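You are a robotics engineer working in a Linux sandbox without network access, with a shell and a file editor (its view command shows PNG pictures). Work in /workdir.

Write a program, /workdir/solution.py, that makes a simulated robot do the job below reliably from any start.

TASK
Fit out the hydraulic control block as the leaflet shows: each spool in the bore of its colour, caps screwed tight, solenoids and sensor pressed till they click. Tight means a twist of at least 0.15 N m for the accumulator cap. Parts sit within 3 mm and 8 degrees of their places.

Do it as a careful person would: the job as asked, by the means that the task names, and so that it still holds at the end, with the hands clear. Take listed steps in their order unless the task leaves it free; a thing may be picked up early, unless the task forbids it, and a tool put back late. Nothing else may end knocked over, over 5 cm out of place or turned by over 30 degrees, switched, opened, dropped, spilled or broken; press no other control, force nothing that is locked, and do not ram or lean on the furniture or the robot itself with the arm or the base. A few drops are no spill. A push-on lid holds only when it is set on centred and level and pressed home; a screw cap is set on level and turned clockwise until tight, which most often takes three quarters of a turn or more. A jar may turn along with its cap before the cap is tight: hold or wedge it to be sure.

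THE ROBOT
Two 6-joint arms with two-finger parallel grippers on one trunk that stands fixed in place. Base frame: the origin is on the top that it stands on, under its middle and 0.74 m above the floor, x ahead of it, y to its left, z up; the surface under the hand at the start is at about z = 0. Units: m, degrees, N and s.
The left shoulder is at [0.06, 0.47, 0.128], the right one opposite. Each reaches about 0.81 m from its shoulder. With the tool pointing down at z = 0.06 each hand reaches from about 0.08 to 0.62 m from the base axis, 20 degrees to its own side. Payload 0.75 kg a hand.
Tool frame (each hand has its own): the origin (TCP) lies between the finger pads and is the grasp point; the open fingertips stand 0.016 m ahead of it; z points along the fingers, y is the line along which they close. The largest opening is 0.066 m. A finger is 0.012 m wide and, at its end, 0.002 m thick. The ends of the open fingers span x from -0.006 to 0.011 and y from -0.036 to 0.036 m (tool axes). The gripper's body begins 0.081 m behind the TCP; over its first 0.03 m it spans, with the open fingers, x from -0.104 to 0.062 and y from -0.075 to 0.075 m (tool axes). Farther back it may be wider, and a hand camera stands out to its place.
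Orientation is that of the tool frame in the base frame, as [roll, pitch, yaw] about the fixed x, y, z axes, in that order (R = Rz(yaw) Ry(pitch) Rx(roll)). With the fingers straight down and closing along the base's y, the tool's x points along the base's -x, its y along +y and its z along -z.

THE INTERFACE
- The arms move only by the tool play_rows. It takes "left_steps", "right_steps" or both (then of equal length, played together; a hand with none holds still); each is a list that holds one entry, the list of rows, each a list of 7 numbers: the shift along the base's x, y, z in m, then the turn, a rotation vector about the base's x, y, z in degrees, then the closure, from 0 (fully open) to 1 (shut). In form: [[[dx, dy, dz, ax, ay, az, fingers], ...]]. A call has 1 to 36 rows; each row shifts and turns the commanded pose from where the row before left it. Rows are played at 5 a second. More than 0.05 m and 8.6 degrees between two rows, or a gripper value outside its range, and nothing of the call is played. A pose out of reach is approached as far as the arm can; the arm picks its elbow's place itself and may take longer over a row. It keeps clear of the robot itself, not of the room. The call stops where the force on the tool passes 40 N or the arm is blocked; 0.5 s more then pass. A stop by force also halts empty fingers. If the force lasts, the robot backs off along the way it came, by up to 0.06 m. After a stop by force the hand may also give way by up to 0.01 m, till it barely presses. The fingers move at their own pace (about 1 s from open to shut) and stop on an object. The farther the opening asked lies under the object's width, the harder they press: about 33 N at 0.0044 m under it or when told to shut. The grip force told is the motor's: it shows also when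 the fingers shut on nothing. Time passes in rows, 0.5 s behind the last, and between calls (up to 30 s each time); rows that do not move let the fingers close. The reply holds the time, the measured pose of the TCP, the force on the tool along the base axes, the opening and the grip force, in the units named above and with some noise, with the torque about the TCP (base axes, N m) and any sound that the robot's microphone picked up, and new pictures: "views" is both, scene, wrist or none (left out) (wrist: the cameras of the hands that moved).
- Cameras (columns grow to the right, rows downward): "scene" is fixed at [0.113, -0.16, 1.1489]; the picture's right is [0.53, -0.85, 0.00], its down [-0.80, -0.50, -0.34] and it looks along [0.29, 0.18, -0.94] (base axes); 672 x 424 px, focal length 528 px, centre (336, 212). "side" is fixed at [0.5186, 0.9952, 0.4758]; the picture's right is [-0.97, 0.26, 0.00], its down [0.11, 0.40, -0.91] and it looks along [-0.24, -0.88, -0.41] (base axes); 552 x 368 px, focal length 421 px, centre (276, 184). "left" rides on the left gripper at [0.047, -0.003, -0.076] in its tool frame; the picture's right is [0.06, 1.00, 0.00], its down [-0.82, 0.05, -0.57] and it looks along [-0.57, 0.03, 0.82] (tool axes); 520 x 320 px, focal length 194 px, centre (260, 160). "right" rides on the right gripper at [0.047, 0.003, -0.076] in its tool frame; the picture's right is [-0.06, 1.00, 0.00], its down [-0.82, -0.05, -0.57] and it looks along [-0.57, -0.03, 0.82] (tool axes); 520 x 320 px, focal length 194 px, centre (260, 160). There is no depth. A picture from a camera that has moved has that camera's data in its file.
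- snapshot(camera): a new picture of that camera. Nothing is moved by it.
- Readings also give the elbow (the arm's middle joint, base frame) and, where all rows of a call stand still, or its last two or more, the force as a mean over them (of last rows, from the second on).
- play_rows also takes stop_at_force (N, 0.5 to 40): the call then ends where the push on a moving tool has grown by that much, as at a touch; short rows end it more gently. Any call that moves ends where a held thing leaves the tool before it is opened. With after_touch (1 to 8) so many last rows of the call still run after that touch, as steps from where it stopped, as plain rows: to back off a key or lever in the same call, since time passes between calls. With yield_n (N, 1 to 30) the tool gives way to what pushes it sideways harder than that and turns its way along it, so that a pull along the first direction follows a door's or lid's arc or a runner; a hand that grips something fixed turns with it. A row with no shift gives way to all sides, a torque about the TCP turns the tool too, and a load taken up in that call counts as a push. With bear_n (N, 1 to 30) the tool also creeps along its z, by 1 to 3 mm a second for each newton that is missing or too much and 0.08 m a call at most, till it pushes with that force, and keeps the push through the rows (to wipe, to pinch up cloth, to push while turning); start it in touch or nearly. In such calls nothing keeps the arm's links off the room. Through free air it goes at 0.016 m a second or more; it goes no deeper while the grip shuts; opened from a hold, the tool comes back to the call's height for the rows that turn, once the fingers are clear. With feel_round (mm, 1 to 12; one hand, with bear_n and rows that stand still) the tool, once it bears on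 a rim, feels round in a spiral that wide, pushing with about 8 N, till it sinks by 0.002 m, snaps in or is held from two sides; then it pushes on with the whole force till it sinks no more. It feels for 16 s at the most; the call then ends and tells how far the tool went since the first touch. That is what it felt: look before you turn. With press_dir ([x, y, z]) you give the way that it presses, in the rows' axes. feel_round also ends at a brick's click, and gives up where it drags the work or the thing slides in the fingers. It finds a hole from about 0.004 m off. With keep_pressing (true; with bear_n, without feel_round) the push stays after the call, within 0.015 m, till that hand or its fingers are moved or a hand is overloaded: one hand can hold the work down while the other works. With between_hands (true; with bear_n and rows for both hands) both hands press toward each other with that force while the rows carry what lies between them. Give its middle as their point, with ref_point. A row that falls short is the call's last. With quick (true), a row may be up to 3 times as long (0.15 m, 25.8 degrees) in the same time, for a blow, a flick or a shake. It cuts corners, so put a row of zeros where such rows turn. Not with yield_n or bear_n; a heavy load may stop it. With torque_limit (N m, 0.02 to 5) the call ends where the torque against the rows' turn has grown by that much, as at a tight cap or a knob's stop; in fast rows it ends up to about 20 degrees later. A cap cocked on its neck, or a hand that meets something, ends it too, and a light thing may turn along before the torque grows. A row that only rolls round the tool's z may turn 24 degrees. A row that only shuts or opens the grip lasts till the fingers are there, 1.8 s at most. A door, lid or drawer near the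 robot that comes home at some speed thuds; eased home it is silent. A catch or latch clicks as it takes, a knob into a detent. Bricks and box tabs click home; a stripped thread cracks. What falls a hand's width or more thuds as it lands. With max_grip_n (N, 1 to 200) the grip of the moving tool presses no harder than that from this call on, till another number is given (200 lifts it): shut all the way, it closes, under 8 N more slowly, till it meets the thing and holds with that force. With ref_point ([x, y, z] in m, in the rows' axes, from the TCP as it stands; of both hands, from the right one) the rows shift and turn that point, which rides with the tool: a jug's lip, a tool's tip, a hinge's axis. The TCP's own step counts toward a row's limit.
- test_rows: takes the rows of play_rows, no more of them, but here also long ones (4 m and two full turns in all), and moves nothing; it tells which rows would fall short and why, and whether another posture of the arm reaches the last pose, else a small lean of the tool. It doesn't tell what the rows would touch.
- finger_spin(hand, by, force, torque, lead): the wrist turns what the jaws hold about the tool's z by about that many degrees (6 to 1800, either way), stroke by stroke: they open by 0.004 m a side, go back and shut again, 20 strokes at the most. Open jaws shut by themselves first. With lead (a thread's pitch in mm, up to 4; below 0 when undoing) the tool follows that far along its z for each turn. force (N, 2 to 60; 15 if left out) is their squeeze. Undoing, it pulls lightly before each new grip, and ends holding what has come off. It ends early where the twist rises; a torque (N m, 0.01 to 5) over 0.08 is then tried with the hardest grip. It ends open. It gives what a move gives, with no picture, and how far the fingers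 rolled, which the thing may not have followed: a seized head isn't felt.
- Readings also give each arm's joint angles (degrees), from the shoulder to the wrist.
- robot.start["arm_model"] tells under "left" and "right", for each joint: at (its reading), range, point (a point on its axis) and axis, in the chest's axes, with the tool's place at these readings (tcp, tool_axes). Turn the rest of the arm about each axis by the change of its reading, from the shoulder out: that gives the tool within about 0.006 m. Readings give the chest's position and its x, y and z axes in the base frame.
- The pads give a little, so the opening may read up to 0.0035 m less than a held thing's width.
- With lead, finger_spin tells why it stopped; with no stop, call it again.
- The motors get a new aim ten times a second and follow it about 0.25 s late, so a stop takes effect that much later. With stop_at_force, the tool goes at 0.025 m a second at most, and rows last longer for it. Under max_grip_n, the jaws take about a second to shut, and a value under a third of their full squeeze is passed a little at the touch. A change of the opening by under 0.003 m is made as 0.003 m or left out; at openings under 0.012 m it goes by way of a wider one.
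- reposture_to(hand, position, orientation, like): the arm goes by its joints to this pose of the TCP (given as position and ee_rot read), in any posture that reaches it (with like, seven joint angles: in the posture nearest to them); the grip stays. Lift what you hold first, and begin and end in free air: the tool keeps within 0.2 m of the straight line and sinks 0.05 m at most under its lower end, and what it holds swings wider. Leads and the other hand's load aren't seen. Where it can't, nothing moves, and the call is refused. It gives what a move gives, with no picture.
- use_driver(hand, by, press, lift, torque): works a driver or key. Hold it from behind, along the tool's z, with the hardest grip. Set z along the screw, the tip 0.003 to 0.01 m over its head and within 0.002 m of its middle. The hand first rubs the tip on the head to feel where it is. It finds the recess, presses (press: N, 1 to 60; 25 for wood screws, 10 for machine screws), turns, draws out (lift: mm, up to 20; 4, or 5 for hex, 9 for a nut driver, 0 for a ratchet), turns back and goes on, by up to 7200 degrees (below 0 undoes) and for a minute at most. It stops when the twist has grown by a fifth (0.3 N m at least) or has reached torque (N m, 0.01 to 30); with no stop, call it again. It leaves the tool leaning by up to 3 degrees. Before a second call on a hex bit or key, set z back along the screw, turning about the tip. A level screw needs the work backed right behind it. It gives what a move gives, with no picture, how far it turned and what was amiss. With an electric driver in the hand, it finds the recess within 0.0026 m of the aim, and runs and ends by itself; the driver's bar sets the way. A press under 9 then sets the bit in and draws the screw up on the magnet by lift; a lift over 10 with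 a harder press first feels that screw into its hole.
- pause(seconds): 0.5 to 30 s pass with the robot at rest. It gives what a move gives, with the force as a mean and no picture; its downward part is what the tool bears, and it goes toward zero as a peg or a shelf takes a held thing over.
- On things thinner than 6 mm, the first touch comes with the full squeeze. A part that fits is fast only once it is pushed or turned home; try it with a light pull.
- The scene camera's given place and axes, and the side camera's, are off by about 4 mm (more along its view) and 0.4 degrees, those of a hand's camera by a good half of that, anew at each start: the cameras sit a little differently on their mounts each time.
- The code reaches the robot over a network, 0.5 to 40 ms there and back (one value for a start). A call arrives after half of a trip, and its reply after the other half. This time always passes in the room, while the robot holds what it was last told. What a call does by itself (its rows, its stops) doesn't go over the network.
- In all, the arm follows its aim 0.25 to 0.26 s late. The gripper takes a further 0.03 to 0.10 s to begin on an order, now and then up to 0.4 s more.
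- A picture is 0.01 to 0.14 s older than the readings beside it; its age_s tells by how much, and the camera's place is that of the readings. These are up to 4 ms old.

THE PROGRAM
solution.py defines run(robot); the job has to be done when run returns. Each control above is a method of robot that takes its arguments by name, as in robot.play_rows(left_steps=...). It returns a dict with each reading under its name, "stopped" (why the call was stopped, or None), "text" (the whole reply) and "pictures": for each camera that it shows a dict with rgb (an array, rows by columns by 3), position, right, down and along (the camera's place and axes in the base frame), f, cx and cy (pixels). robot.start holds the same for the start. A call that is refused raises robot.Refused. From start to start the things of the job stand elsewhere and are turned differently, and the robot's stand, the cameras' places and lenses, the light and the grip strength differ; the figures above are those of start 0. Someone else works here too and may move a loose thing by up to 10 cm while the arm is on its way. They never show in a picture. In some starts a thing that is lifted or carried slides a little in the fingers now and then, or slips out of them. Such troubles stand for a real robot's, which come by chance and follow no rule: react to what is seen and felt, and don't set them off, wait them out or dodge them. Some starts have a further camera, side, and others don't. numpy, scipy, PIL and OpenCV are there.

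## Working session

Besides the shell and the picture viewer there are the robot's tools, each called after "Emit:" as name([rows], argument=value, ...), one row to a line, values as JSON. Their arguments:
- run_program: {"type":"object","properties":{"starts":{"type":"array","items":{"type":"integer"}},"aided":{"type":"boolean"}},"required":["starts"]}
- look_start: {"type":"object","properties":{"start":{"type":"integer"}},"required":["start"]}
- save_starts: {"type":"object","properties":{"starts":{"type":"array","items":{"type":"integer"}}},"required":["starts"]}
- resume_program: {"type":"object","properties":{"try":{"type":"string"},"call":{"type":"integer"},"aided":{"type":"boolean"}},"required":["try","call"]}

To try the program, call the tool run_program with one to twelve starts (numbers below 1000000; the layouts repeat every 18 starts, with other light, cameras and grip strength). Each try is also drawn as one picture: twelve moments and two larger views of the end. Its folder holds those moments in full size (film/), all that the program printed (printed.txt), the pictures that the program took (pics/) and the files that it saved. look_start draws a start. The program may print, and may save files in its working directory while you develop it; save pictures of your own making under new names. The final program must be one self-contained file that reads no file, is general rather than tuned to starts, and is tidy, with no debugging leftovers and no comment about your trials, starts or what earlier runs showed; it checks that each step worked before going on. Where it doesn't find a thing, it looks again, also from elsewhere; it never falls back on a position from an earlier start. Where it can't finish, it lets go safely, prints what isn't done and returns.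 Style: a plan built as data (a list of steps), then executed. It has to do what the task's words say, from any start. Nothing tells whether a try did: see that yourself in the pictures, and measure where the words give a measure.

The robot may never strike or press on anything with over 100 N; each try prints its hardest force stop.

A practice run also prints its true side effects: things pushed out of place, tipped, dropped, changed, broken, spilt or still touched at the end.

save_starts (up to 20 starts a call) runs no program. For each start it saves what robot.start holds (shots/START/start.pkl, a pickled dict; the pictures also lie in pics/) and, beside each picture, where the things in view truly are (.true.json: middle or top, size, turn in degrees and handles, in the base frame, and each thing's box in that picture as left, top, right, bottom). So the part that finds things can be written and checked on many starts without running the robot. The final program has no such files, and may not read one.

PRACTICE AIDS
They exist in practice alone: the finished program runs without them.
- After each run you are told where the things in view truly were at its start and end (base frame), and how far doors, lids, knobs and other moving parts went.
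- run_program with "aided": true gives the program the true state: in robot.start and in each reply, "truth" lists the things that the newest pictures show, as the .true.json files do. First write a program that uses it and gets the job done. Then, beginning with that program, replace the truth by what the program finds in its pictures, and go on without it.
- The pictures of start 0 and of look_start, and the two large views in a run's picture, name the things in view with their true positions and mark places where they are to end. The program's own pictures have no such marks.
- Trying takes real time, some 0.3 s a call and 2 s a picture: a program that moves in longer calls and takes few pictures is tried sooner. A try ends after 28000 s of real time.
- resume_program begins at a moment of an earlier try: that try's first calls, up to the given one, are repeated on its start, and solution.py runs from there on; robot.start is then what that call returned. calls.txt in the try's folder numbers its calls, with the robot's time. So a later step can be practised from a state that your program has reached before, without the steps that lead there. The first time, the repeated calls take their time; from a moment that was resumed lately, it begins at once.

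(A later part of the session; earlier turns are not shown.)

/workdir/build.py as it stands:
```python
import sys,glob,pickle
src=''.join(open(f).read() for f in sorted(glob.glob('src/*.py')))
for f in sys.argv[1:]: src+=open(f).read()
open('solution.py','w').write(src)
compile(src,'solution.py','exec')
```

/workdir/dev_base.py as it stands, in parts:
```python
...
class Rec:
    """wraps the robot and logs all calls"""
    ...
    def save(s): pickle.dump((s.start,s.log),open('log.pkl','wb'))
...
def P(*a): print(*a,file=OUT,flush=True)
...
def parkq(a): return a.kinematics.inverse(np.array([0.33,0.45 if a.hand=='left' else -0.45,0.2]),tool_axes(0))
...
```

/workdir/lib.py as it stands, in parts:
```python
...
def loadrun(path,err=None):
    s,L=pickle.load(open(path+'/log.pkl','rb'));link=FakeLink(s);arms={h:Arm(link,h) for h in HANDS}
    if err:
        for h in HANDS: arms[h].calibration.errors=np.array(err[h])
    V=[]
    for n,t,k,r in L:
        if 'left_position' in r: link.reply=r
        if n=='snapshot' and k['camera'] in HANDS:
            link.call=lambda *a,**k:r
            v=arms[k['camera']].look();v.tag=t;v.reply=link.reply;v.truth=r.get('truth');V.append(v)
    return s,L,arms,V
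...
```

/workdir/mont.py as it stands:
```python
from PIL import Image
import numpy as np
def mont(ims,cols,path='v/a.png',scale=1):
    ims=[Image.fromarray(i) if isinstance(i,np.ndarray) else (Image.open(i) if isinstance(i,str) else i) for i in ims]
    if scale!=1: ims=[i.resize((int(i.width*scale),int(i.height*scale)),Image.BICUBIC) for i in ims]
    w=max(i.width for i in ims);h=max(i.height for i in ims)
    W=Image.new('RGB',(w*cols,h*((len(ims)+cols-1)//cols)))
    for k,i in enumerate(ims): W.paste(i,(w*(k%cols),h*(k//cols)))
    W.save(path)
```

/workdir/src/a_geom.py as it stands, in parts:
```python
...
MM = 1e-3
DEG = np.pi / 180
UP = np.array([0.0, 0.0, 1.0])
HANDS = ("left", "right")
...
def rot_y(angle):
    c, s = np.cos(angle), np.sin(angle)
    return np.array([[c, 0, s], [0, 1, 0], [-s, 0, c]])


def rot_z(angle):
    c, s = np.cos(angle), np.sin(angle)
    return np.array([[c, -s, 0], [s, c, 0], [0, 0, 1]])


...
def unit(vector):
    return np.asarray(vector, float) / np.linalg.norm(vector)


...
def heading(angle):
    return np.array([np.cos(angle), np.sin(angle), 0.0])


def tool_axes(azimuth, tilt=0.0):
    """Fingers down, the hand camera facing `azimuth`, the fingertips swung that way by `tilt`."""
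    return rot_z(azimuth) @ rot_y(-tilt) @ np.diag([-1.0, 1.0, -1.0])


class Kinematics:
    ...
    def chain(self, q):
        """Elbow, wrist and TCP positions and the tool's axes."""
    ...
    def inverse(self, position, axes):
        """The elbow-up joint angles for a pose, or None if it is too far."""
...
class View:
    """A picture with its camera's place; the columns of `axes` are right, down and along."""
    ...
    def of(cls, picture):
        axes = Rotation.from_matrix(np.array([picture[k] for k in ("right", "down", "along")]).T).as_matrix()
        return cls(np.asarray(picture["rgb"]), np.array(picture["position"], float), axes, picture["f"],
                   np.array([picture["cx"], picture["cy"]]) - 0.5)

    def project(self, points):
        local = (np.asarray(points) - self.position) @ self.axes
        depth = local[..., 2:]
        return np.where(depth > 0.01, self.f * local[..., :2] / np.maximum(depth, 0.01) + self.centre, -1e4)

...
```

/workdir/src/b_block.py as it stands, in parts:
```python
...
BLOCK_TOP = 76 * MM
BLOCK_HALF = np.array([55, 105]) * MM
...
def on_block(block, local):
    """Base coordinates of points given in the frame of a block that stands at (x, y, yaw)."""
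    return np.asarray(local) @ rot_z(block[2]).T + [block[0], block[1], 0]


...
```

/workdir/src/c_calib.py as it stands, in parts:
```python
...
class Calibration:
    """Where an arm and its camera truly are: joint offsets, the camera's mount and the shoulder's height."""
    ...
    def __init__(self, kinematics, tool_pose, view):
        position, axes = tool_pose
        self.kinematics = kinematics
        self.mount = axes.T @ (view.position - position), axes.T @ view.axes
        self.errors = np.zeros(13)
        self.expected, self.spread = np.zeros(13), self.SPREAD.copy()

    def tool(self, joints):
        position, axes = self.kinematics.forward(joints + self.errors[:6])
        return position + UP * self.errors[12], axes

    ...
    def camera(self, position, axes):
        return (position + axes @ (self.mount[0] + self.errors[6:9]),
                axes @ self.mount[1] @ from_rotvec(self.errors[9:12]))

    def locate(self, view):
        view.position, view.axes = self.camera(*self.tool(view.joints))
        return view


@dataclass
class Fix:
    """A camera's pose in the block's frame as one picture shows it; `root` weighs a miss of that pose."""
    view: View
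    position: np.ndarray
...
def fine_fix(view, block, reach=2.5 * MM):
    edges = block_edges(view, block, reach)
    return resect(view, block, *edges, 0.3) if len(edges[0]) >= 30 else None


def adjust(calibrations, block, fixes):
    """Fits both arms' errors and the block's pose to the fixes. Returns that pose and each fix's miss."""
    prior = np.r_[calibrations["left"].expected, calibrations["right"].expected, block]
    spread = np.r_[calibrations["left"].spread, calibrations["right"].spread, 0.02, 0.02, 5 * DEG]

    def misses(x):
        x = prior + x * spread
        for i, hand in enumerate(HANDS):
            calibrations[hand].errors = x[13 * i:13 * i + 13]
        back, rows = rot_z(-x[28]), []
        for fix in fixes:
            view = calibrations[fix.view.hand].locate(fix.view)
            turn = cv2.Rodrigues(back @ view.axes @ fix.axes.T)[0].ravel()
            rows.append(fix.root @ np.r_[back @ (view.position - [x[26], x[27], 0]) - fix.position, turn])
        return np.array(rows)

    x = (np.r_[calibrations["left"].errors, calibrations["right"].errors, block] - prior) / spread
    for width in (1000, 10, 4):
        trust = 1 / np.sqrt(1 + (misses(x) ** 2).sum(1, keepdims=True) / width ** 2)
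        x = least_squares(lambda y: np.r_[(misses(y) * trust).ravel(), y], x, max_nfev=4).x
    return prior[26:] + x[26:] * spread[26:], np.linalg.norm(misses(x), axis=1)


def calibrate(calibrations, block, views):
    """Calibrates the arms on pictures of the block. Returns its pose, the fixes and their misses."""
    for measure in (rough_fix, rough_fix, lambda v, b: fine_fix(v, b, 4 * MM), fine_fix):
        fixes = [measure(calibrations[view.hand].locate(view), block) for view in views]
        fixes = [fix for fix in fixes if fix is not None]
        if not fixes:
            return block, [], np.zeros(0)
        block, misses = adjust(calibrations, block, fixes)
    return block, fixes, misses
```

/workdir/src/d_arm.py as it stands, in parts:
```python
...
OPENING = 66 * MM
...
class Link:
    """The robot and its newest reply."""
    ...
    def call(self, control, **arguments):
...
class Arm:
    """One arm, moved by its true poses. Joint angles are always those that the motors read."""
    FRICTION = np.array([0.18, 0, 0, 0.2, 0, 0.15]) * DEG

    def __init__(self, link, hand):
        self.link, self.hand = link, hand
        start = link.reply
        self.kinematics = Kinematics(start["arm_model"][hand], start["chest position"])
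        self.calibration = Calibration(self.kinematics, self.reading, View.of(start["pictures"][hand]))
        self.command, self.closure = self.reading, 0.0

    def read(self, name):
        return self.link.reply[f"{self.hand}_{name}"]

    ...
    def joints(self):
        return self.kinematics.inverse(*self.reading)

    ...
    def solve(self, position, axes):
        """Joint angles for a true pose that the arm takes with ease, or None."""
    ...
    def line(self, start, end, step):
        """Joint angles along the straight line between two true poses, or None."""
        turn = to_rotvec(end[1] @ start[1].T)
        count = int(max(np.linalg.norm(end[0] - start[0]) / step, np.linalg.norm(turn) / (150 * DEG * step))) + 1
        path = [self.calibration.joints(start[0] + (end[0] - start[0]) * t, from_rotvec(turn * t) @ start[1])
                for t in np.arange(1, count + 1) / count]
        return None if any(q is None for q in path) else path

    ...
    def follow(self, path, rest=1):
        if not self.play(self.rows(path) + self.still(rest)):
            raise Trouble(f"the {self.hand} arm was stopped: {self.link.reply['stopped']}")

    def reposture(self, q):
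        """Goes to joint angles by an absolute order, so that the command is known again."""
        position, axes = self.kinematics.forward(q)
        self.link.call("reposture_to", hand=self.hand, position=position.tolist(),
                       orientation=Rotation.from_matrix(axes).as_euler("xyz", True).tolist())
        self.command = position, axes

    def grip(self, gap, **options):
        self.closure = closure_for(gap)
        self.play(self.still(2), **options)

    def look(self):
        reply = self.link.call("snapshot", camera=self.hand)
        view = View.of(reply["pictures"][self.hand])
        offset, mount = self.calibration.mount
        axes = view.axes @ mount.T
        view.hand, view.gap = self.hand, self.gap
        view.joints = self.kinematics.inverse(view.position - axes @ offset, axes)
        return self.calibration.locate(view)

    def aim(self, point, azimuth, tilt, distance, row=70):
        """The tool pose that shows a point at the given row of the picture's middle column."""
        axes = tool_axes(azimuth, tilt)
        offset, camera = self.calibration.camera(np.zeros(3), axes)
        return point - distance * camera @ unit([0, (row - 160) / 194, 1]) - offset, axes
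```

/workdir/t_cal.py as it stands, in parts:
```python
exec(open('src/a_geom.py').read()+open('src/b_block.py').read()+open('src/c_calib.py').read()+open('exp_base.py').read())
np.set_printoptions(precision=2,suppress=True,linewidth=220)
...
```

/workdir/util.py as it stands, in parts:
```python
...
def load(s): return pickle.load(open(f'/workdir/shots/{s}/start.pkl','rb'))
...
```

View /workdir/v/a.png

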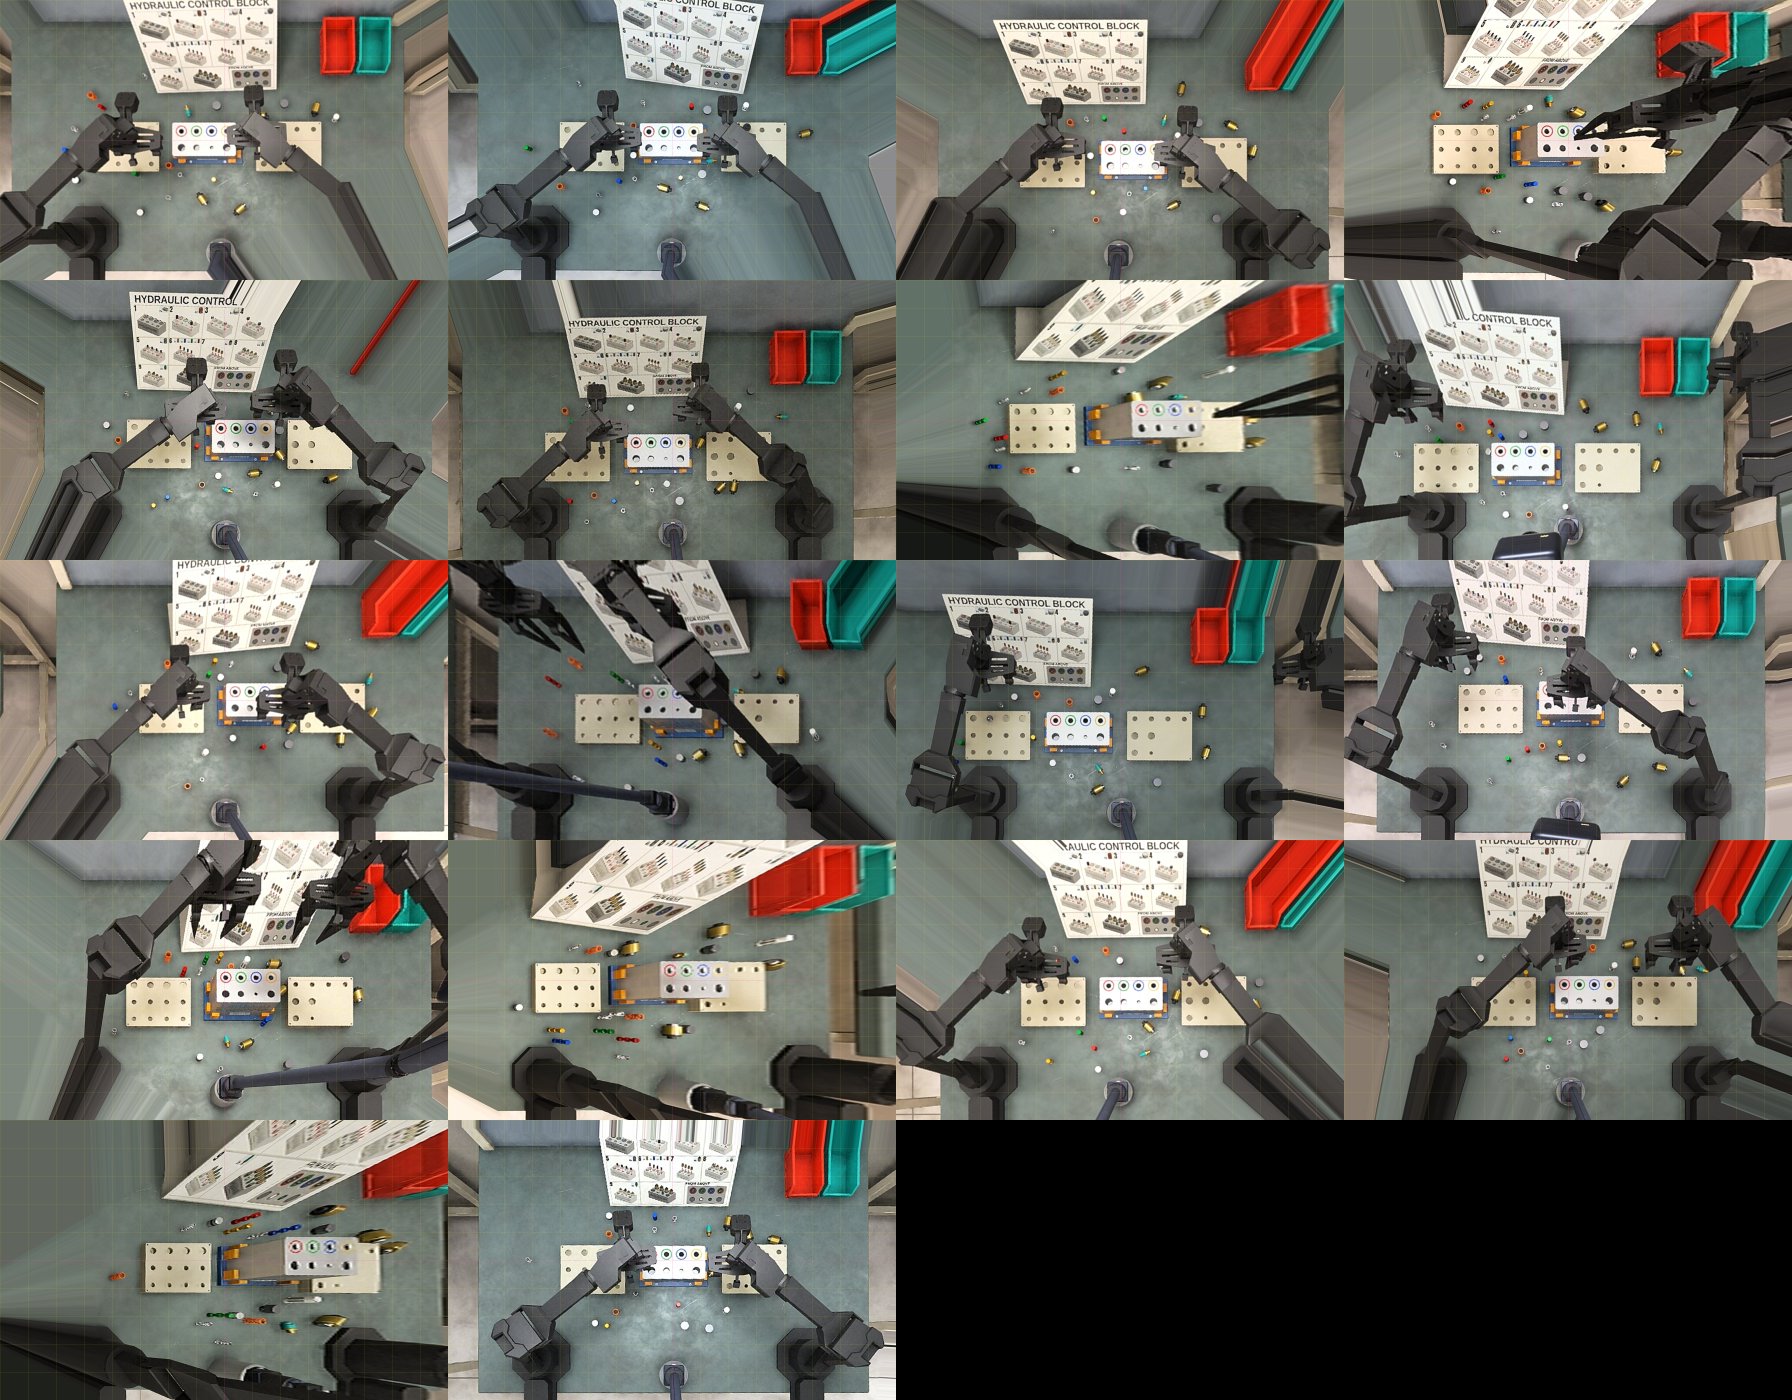

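```bash
cd /workdir && cat > src/c_space.py <<'EOF'

# ---------------------------------------------------------------- room and hand

@dataclass
class Solid:
    """A box whose edges along its z are rounded; rounded all the way it is a cylinder."""
    centre: np.ndarray
    axes: np.ndarray
    half: np.ndarray
    rounding: float = 0.0

    @classmethod
    def standing(cls, x, y, yaw, half, height, rounding=0.0):
        return cls(np.array([x, y, height / 2]), rot_z(yaw), np.array([*half, height / 2]), rounding)

    def distance(self, points):
        local = np.abs((points - self.centre) @ self.axes) - self.half
        x, y, z = local[..., 0] + self.rounding, local[..., 1] + self.rounding, local[..., 2]
        side = np.hypot(np.maximum(x, 0), np.maximum(y, 0)) + np.minimum(np.maximum(x, y), 0) - self.rounding
        return np.hypot(np.maximum(side, 0), np.maximum(z, 0)) + np.minimum(np.maximum(side, z), 0)

    def lattice(self, step):
        """Points all over the box."""
        spans = [np.linspace(-h, h, int(np.ceil(2 * h / step)) + 1) for h in self.half]
        local = np.stack(np.meshgrid(*spans), -1).reshape(-1, 3)
        return local[(np.abs(local) > self.half - 1e-9).any(1)] @ self.axes.T + self.centre


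def tool_box(low, high):
    low, high = np.array(low) * MM, np.array(high) * MM
    return Solid((low + high) / 2, np.eye(3), (high - low) / 2).lattice(13 * MM)


# A finger's sections in the tool frame: z, its two ends in x, its inner and outer face beyond half the opening.
FINGER = np.array([[16, -3, 9, 0, 2.5], [8, -6, 11, 1, 4.5], [0, -9, 13, 2, 7], [-10, -14, 16, 3, 11],
                   [-20, -19, 20, 4, 15], [-32, -24, 24, 5, 20], [-45, -29, 29, 6, 25], [-60, -26, 26, 6, 25]]) * MM
HAND_BODY = np.vstack([tool_box((-25, -75, -100), (25, 75, -72)), tool_box((-40, -25, -130), (30, 25, -100)),
                       tool_box((40, -12, -90), (63, 12, -66)), tool_box((-112, -23, -130), (-55, 23, -91))])
PAD = np.array([3, 0, 16]) * MM


def finger_points(gap, side):
    return np.array([[x, side * (gap / 2 + y), z] for z, back, front, inner, outer in FINGER
                     for x in np.linspace(back, front, 2 + int((front - back) / 0.011)) for y in (inner, outer)])


def hand_shape(gap):
    """Points of the hand in the tool frame, and how much room each needs around it."""
    fingers = np.vstack([finger_points(gap, side) for side in (-1, 1)])
    needs = np.r_[(16 * MM - fingers[:, 2]) * 0.05, np.full(len(HAND_BODY), 6 * MM)]
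    return np.vstack([fingers, HAND_BODY]), needs


def room_for(points, needs, solids, enough=0.04):
    """The least room left between the points and the solids or the bench, up to `enough`."""
    middle = (points.min(0) + points.max(0)) / 2
    reach = np.linalg.norm(points - middle, axis=1).max() + needs.max()
    least = min(enough, (points[:, 2] - needs).min())
    for solid in solids:
        if solid.distance(middle) < reach + least:
            least = min(least, (solid.distance(points) - needs).min())
    return least


def finger_mask(view, offset, axes, margin):
    """The pixels that the fingers leave free for a camera at this place in the tool frame."""
    own = View(view.rgb, offset, axes, view.f, view.centre)
    mask = np.zeros(view.rgb.shape[:2], np.uint8)
    for side in (-1, 1):
        points = finger_points(view.gap, side)
        for z0, z1 in zip(FINGER[:-1, 0], FINGER[1:, 0]):
            piece = own.project(points[(points[:, 2] <= z0) & (points[:, 2] >= z1)])
            cv2.fillConvexPoly(mask, cv2.convexHull(piece.round().astype(np.int32)), 1)
        foot = own.project(points[points[:, 2] <= -45 * MM])
        cv2.fillConvexPoly(mask, cv2.convexHull(np.vstack([foot, foot + [0, 400]]).round().astype(np.int32)), 1)
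    return cv2.distanceTransform(1 - mask, cv2.DIST_L2, 3) > margin
EOF
python3 - <<'EOF'
s=open('src/d_arm.py').read()
s=s.replace('''    FRICTION = np.array([0.18, 0, 0, 0.2, 0, 0.15]) * DEG
''','''    # How far a joint's command must lead before the joint moves up or down.
    LEAD_UP = np.array([0.14, -0.4, -0.1, 0.15, 0.1, 0.1]) * DEG
    LEAD_DOWN = np.array([-0.14, -1.0, -0.5, -0.15, -0.25, -0.1]) * DEG
''')
s=s.replace('''    def grip(self, gap''','''    def settle(self, goal, within=0.5 * MM):
        """Works the joints against their friction until the fingertips are at the goal."""
        for _ in range(6):
            q = self.joints
            if np.linalg.norm(self.tips(q) - self.tips(goal)) < within:
                break
            miss, lead = goal - q, self.kinematics.inverse(*self.command) - q
            ready = np.where(miss > 0, np.maximum(lead, self.LEAD_UP), np.minimum(lead, self.LEAD_DOWN))
            self.follow([q + np.where(np.abs(miss) > 0.04 * DEG, ready + miss, lead)], 0)

    def tips(self, q):
        position, axes = self.calibration.tool(q)
        return position + axes @ PAD

    def room(self, q, shape, solids, enough=0.04):
        """The room left around the hand, shaped as given, and the forearm."""
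        elbow, wrist, position, axes = self.kinematics.chain(q + self.calibration.errors[:6])
        links = np.vstack([np.linspace(elbow, wrist, 8), np.linspace(wrist, position - 0.145 * axes[:, 2], 3)])
        return min(room_for(shape[0] @ axes.T + position, shape[1], solids, enough),
                   room_for(links, np.full(len(links), 40 * MM), solids, enough))

    def raised(self, q, height):
        """A way up from a posture until the TCP is that high, drawn in where the reach demands it."""
        position, axes = self.calibration.tool(q)
        if position[2] >= height:
            return [q]
        inward = unit((self.kinematics.shoulder - position) * [1, 1, 0])
        for pull in np.arange(0, 0.16, 0.03):
            top = position + UP * (height - position[2]) + pull * inward
            if self.solve(top, axes) is not None:
                return [q] + (self.line((position, axes), (top, axes), 0.025) or [])
        return [q]

    def route(self, goal, shape, solids, margin):
        """The lowest free way from here to the goal, or None."""
        start = self.joints
        margin = min([margin] + [0.7 * self.room(q, shape, solids) for q in (start, goal)])
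        for height in (0, 0.08, 0.11, 0.14, 0.17, 0.2, 0.24, 0.28, 0.33):
            up, down = self.raised(start, height), self.raised(goal, height)[::-1]
            count = int(np.max(np.abs(down[0] - up[-1]) / [4, 4, 5, 7, 7, 7]) / DEG) + 1
            way = up[:-1] + list(np.linspace(up[-1], down[0], count + 1)) + down[1:]
            checks = way[1:-1] + [(a + b) / 2 for a, b in zip(way, way[1:])]
            if all(self.room(q, shape, solids, margin) >= margin for q in checks):
                return way[1:]
        return None

    def grip(self, gap''')
open('src/d_arm.py','w').write(s)
s=open('src/c_calib.py').read()
s=s.replace('''        self.expected, self.spread = np.zeros(13), self.SPREAD.copy()
''','')
s=s.replace('''    prior = np.r_[calibrations["left"].expected, calibrations["right"].expected, block]
    spread = np.r_[calibrations["left"].spread, calibrations["right"].spread, 0.02, 0.02, 5 * DEG]
''','''    prior = np.r_[np.zeros(26), block]
    spread = np.r_[Calibration.SPREAD, Calibration.SPREAD, 0.02, 0.02, 5 * DEG]
''')
s=s.replace('''        view.position, view.axes = self.camera(*self.tool(view.joints))
        return view
''','''        view.position, view.axes = self.camera(*self.tool(view.joints))
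        return view

    def prepare(self, view, margin=2.5):
        """Gives a hand camera's view its true place and masks the fingers, with a margin in pixels."""
        view.free = finger_mask(view, *self.camera(np.zeros(3), np.eye(3)), margin)
        return self.locate(view)
''')
s=s.replace('''    for measure in (rough_fix, rough_fix, lambda v, b: fine_fix(v, b, 4 * MM), fine_fix):
        fixes = [measure(calibrations[view.hand].locate(view), block) for view in views]
''','''    for measure, margin in ((rough_fix, 6), (rough_fix, 6), (lambda v, b: fine_fix(v, b, 4 * MM), 10), (fine_fix, 5)):
        fixes = [measure(calibrations[view.hand].prepare(view, margin), block) for view in views]
''')
open('src/c_calib.py','w').write(s)
s=open('src/d_arm.py').read()
s=s.replace('return self.calibration.locate(view)','return self.calibration.prepare(view)')
open('src/d_arm.py','w').write(s)
EOF
cat > e9.py <<'EOF'
def leaflet_at(x, y, yaw, width):
    axes = rot_z(yaw) @ rot_y(30 * DEG)
    half = np.array([0.01, width / 2, 0.16])
    return Solid(np.array([x, y, 0]) + axes @ (half * [1, 0, 1]), axes, half)

def block_tour(arm, block, solids, count):
    """Postures, as unlike as can be, from which the hand camera sees the block."""
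    rng = np.random.default_rng(0)
    shape, found = hand_shape(OPENING), []
    for _ in range(500):
        spot = on_block(block, [0.01, rng.uniform(-0.05, 0.05), BLOCK_TOP])
        q = arm.solve(*arm.aim(spot, rng.uniform(-np.pi, np.pi), rng.uniform(0, 42 * DEG), rng.uniform(0.15, 0.25), rng.uniform(60, 100)))
        if q is not None and arm.room(q, shape, solids) > 0.03:
            found.append(q)
    found, tour = np.array(found), [arm.joints]
    scaled = found / found.std(0)
    chosen = [0]
    while len(chosen) < min(count, len(found)):
        chosen.append(np.linalg.norm(scaled[:, None] - scaled[chosen], axis=-1).min(1).argmax())
    return shortest_tour(arm.joints, found[chosen])

def shortest_tour(start, postures):
    left, tour = list(postures), [start]
    while left:
        tour.append(left.pop(int(np.argmin([np.abs(q - tour[-1]).max() for q in left]))))
    return tour[1:]

def survey_tour(arm, solids):
    shape, found = hand_shape(OPENING), []
    for radius, tilt in ((0.19, -12), (0.3, -3), (0.4, 5), (0.48, 20)):
        for waist in (-50, -20, 10, 40, 68):
            azimuth = waist * DEG * arm.kinematics.signs[0]
            spot = arm.kinematics.shoulder * [1, 1, 0] + radius * heading(azimuth)
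            options = (arm.solve(spot + UP * z, tool_axes(azimuth, tilt * DEG)) for z in (0.19, 0.24, 0.3))
            q = next((q for q in options if q is not None and arm.room(q, shape, solids) > 0.025), None)
            if q is not None and abs(spot[1]) < 0.66:
                found.append(q)
    return shortest_tour(arm.joints, found)

def run(robot):
    rec=Rec(robot);link=Link(rec);arms={h:Arm(link,h) for h in HANDS};sh=hand_shape(OPENING)
    try:
        fixed=[Solid.standing(0,0,0,(0.03,0.03),1.0,0.03),Solid.standing(0.4,0,0,(1,1),0.06)]
        views=[View.of(p) for p in robot.start['pictures'].values()]
        def go(a,q,solids):
            rec.tag='';w=a.route(q,sh,solids,0.025)
            if w is None: P('no route',q/DEG);return False
            a.follow(w);return True
        for h in HANDS:
            a=arms[h];a.reposture(a.joints);go(a,parkq(a),fixed)
        for c in ('scene','side'):
            if c in robot.start['pictures']: rec.tag='fixed';views.append(View.of(link.call('snapshot',camera=c)['pictures'][c]))
        bs=np.array([b for b in map(find_block,views) if b is not None]);P(bs)
        near=(np.abs(bs[:,None]-bs)<[0.035,0.035,0.25]).all(-1);block=np.median(bs[near[near.sum(1).argmax()]],0)
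        solids=fixed+[Solid.standing(*block,BLOCK_HALF,BLOCK_TOP),leaflet_at(block[0]+0.15,block[1],0,0.8)]
        V=[]
        for h in HANDS:
            a=arms[h]
            for q in block_tour(a,block,solids,12):
                if go(a,q,solids): rec.tag='cal';V.append(a.look())
            go(a,parkq(a),solids)
        t=time.time();block,fx,ms=calibrate({h:arms[h].calibration for h in HANDS},block,V);P('cal',block,len(fx),ms,time.time()-t)
        pickle.dump(({h:arms[h].calibration.errors for h in HANDS},block),open('cal.pkl','wb'))
        rng=np.random.default_rng(1)
        for h in HANDS:
            a=arms[h]
            for q in survey_tour(a,solids):
                if go(a,q,solids): rec.tag='survey';a.look()
            n=0
            while n<4:
                p=np.array([rng.uniform(0.15,0.45),rng.uniform(-0.2,0.2),0.12]);R=tool_axes(rng.uniform(-2,2),rng.choice([0,0,20,45])*DEG)
                q0,q1=a.solve(p+UP*0.025,R),a.solve(p,R)
                if q0 is None or q1 is None or a.room(q1,sh,solids)<0.02: continue
                n+=1
                go(a,q0,solids);rec.tag='down';a.follow(a.line((p+UP*0.025,R),(p,R),0.01));i=len(rec.log)
                e0=(a.tips(a.joints)-a.tips(q1))*1e3;rec.tag='settle';a.settle(q1);e1=(a.tips(a.joints)-a.tips(q1))*1e3
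                lead=a.kinematics.inverse(*a.command)-q1;es=[];n_it=len(rec.log)-i
                for k in (1,2,3):
                    rec.tag='on';q2=a.calibration.joints(p-UP*0.005*k,R);a.follow([q2+lead],0);es.append((a.tips(a.joints)-a.tips(q2))*1e3)
                P('S',(q1/DEG).round(),e0,n_it,e1,*es)
            go(a,parkq(a),solids)
    finally: rec.save()
EOF
python3 build.py dev_base.py e9.py; python3 - <<'EOF'
exec(open('lib.py').read())
L=pickle.load(open('runs/004_start0/log.pkl','rb'));C,b=pickle.load(open('runs/004_start0/cal.pkl','rb'))
F=[r for t,r in L if t=='fing'];ims=[]
for h in HANDS:
  for i in (0,2,3):
    v=View.of(F[i]['pictures'][h]);c=C[h];v.gap=F[i][h+'_finger_gap'];m=finger_mask(v,*c.camera(np.zeros(3),np.eye(3)),2.5)
    im=(255*(v.rgb/255)**0.6).astype('u1');im[m!=(cv2.erode(m.astype('u1'),np.ones((3,3)))>0)]=(255,0,0);ims.append(im)
mont(ims,3);print(len(HAND_BODY),len(hand_shape(0.03)[0]))
EOF
```

```text
444 596
```

View /workdir/v/a.png

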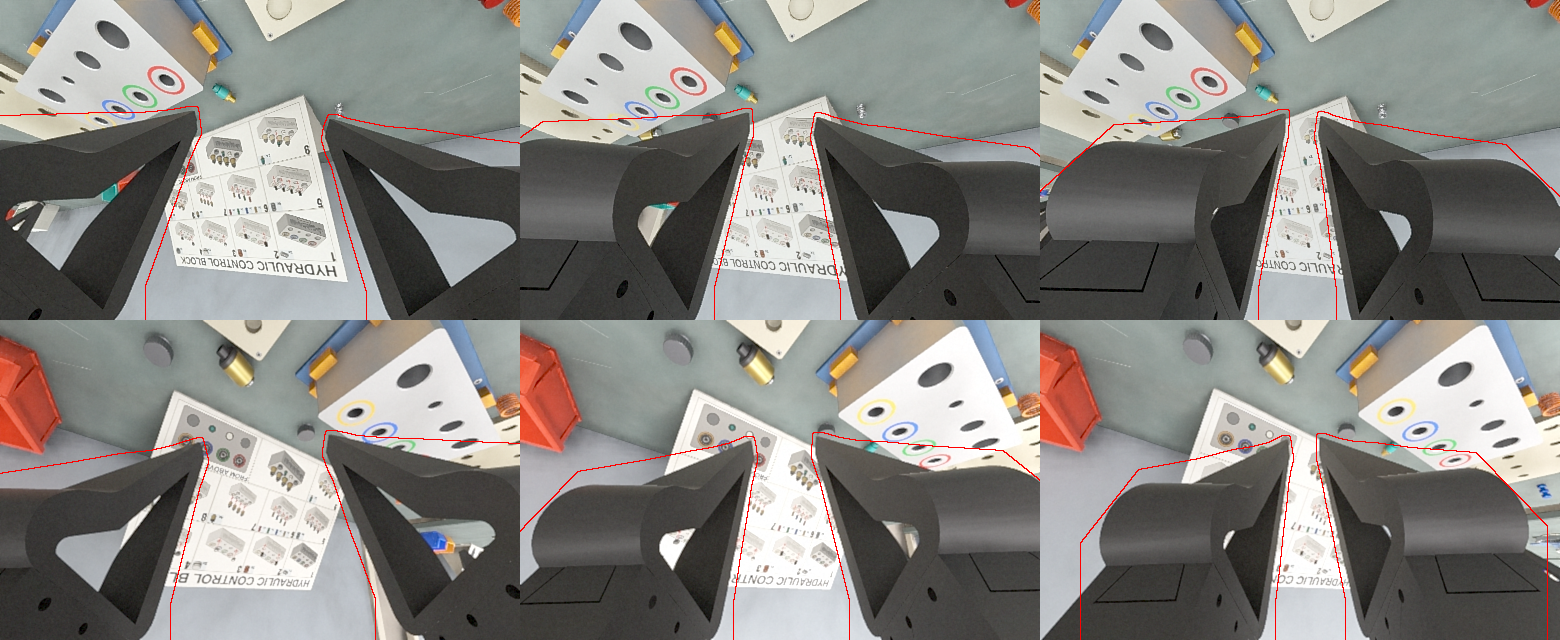

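```bash
cd /workdir && python3 - <<'EOF'
s=open('src/c_space.py').read()
s=s.replace('''[[16, -3, 9, 0, 2.5], [8, -6, 11, 1, 4.5], [0, -9, 13, 2, 7], [-10, -14, 16, 3, 11],
                   [-20, -19, 20, 4, 15], [-32, -24, 24, 5, 20], [-45, -29, 29, 6, 25], [-60, -26, 26, 6, 25]]''','''[[16, -3, 9, 0, 2.5], [8, -6, 10, 1, 4.5], [0, -9, 12, 2, 7], [-10, -14, 14, 3, 11],
                   [-20, -19, 18, 4, 15], [-32, -24, 22, 6, 20], [-45, -29, 27, 7, 25], [-60, -26, 26, 7, 25]]''')
s=s.replace('''        cv2.fillConvexPoly(mask, cv2.convexHull(np.vstack([foot, foot + [0, 400]]).round().astype(np.int32)), 1)
''','''        foot = np.vstack([foot, foot + [0, 400], foot + [side * 400, 200]])
        cv2.fillConvexPoly(mask, cv2.convexHull(foot.round().astype(np.int32)), 1)
''')
open('src/c_space.py','w').write(s)
EOF
python3 build.py dev_base.py e9.py
```

```text
(no output)
```

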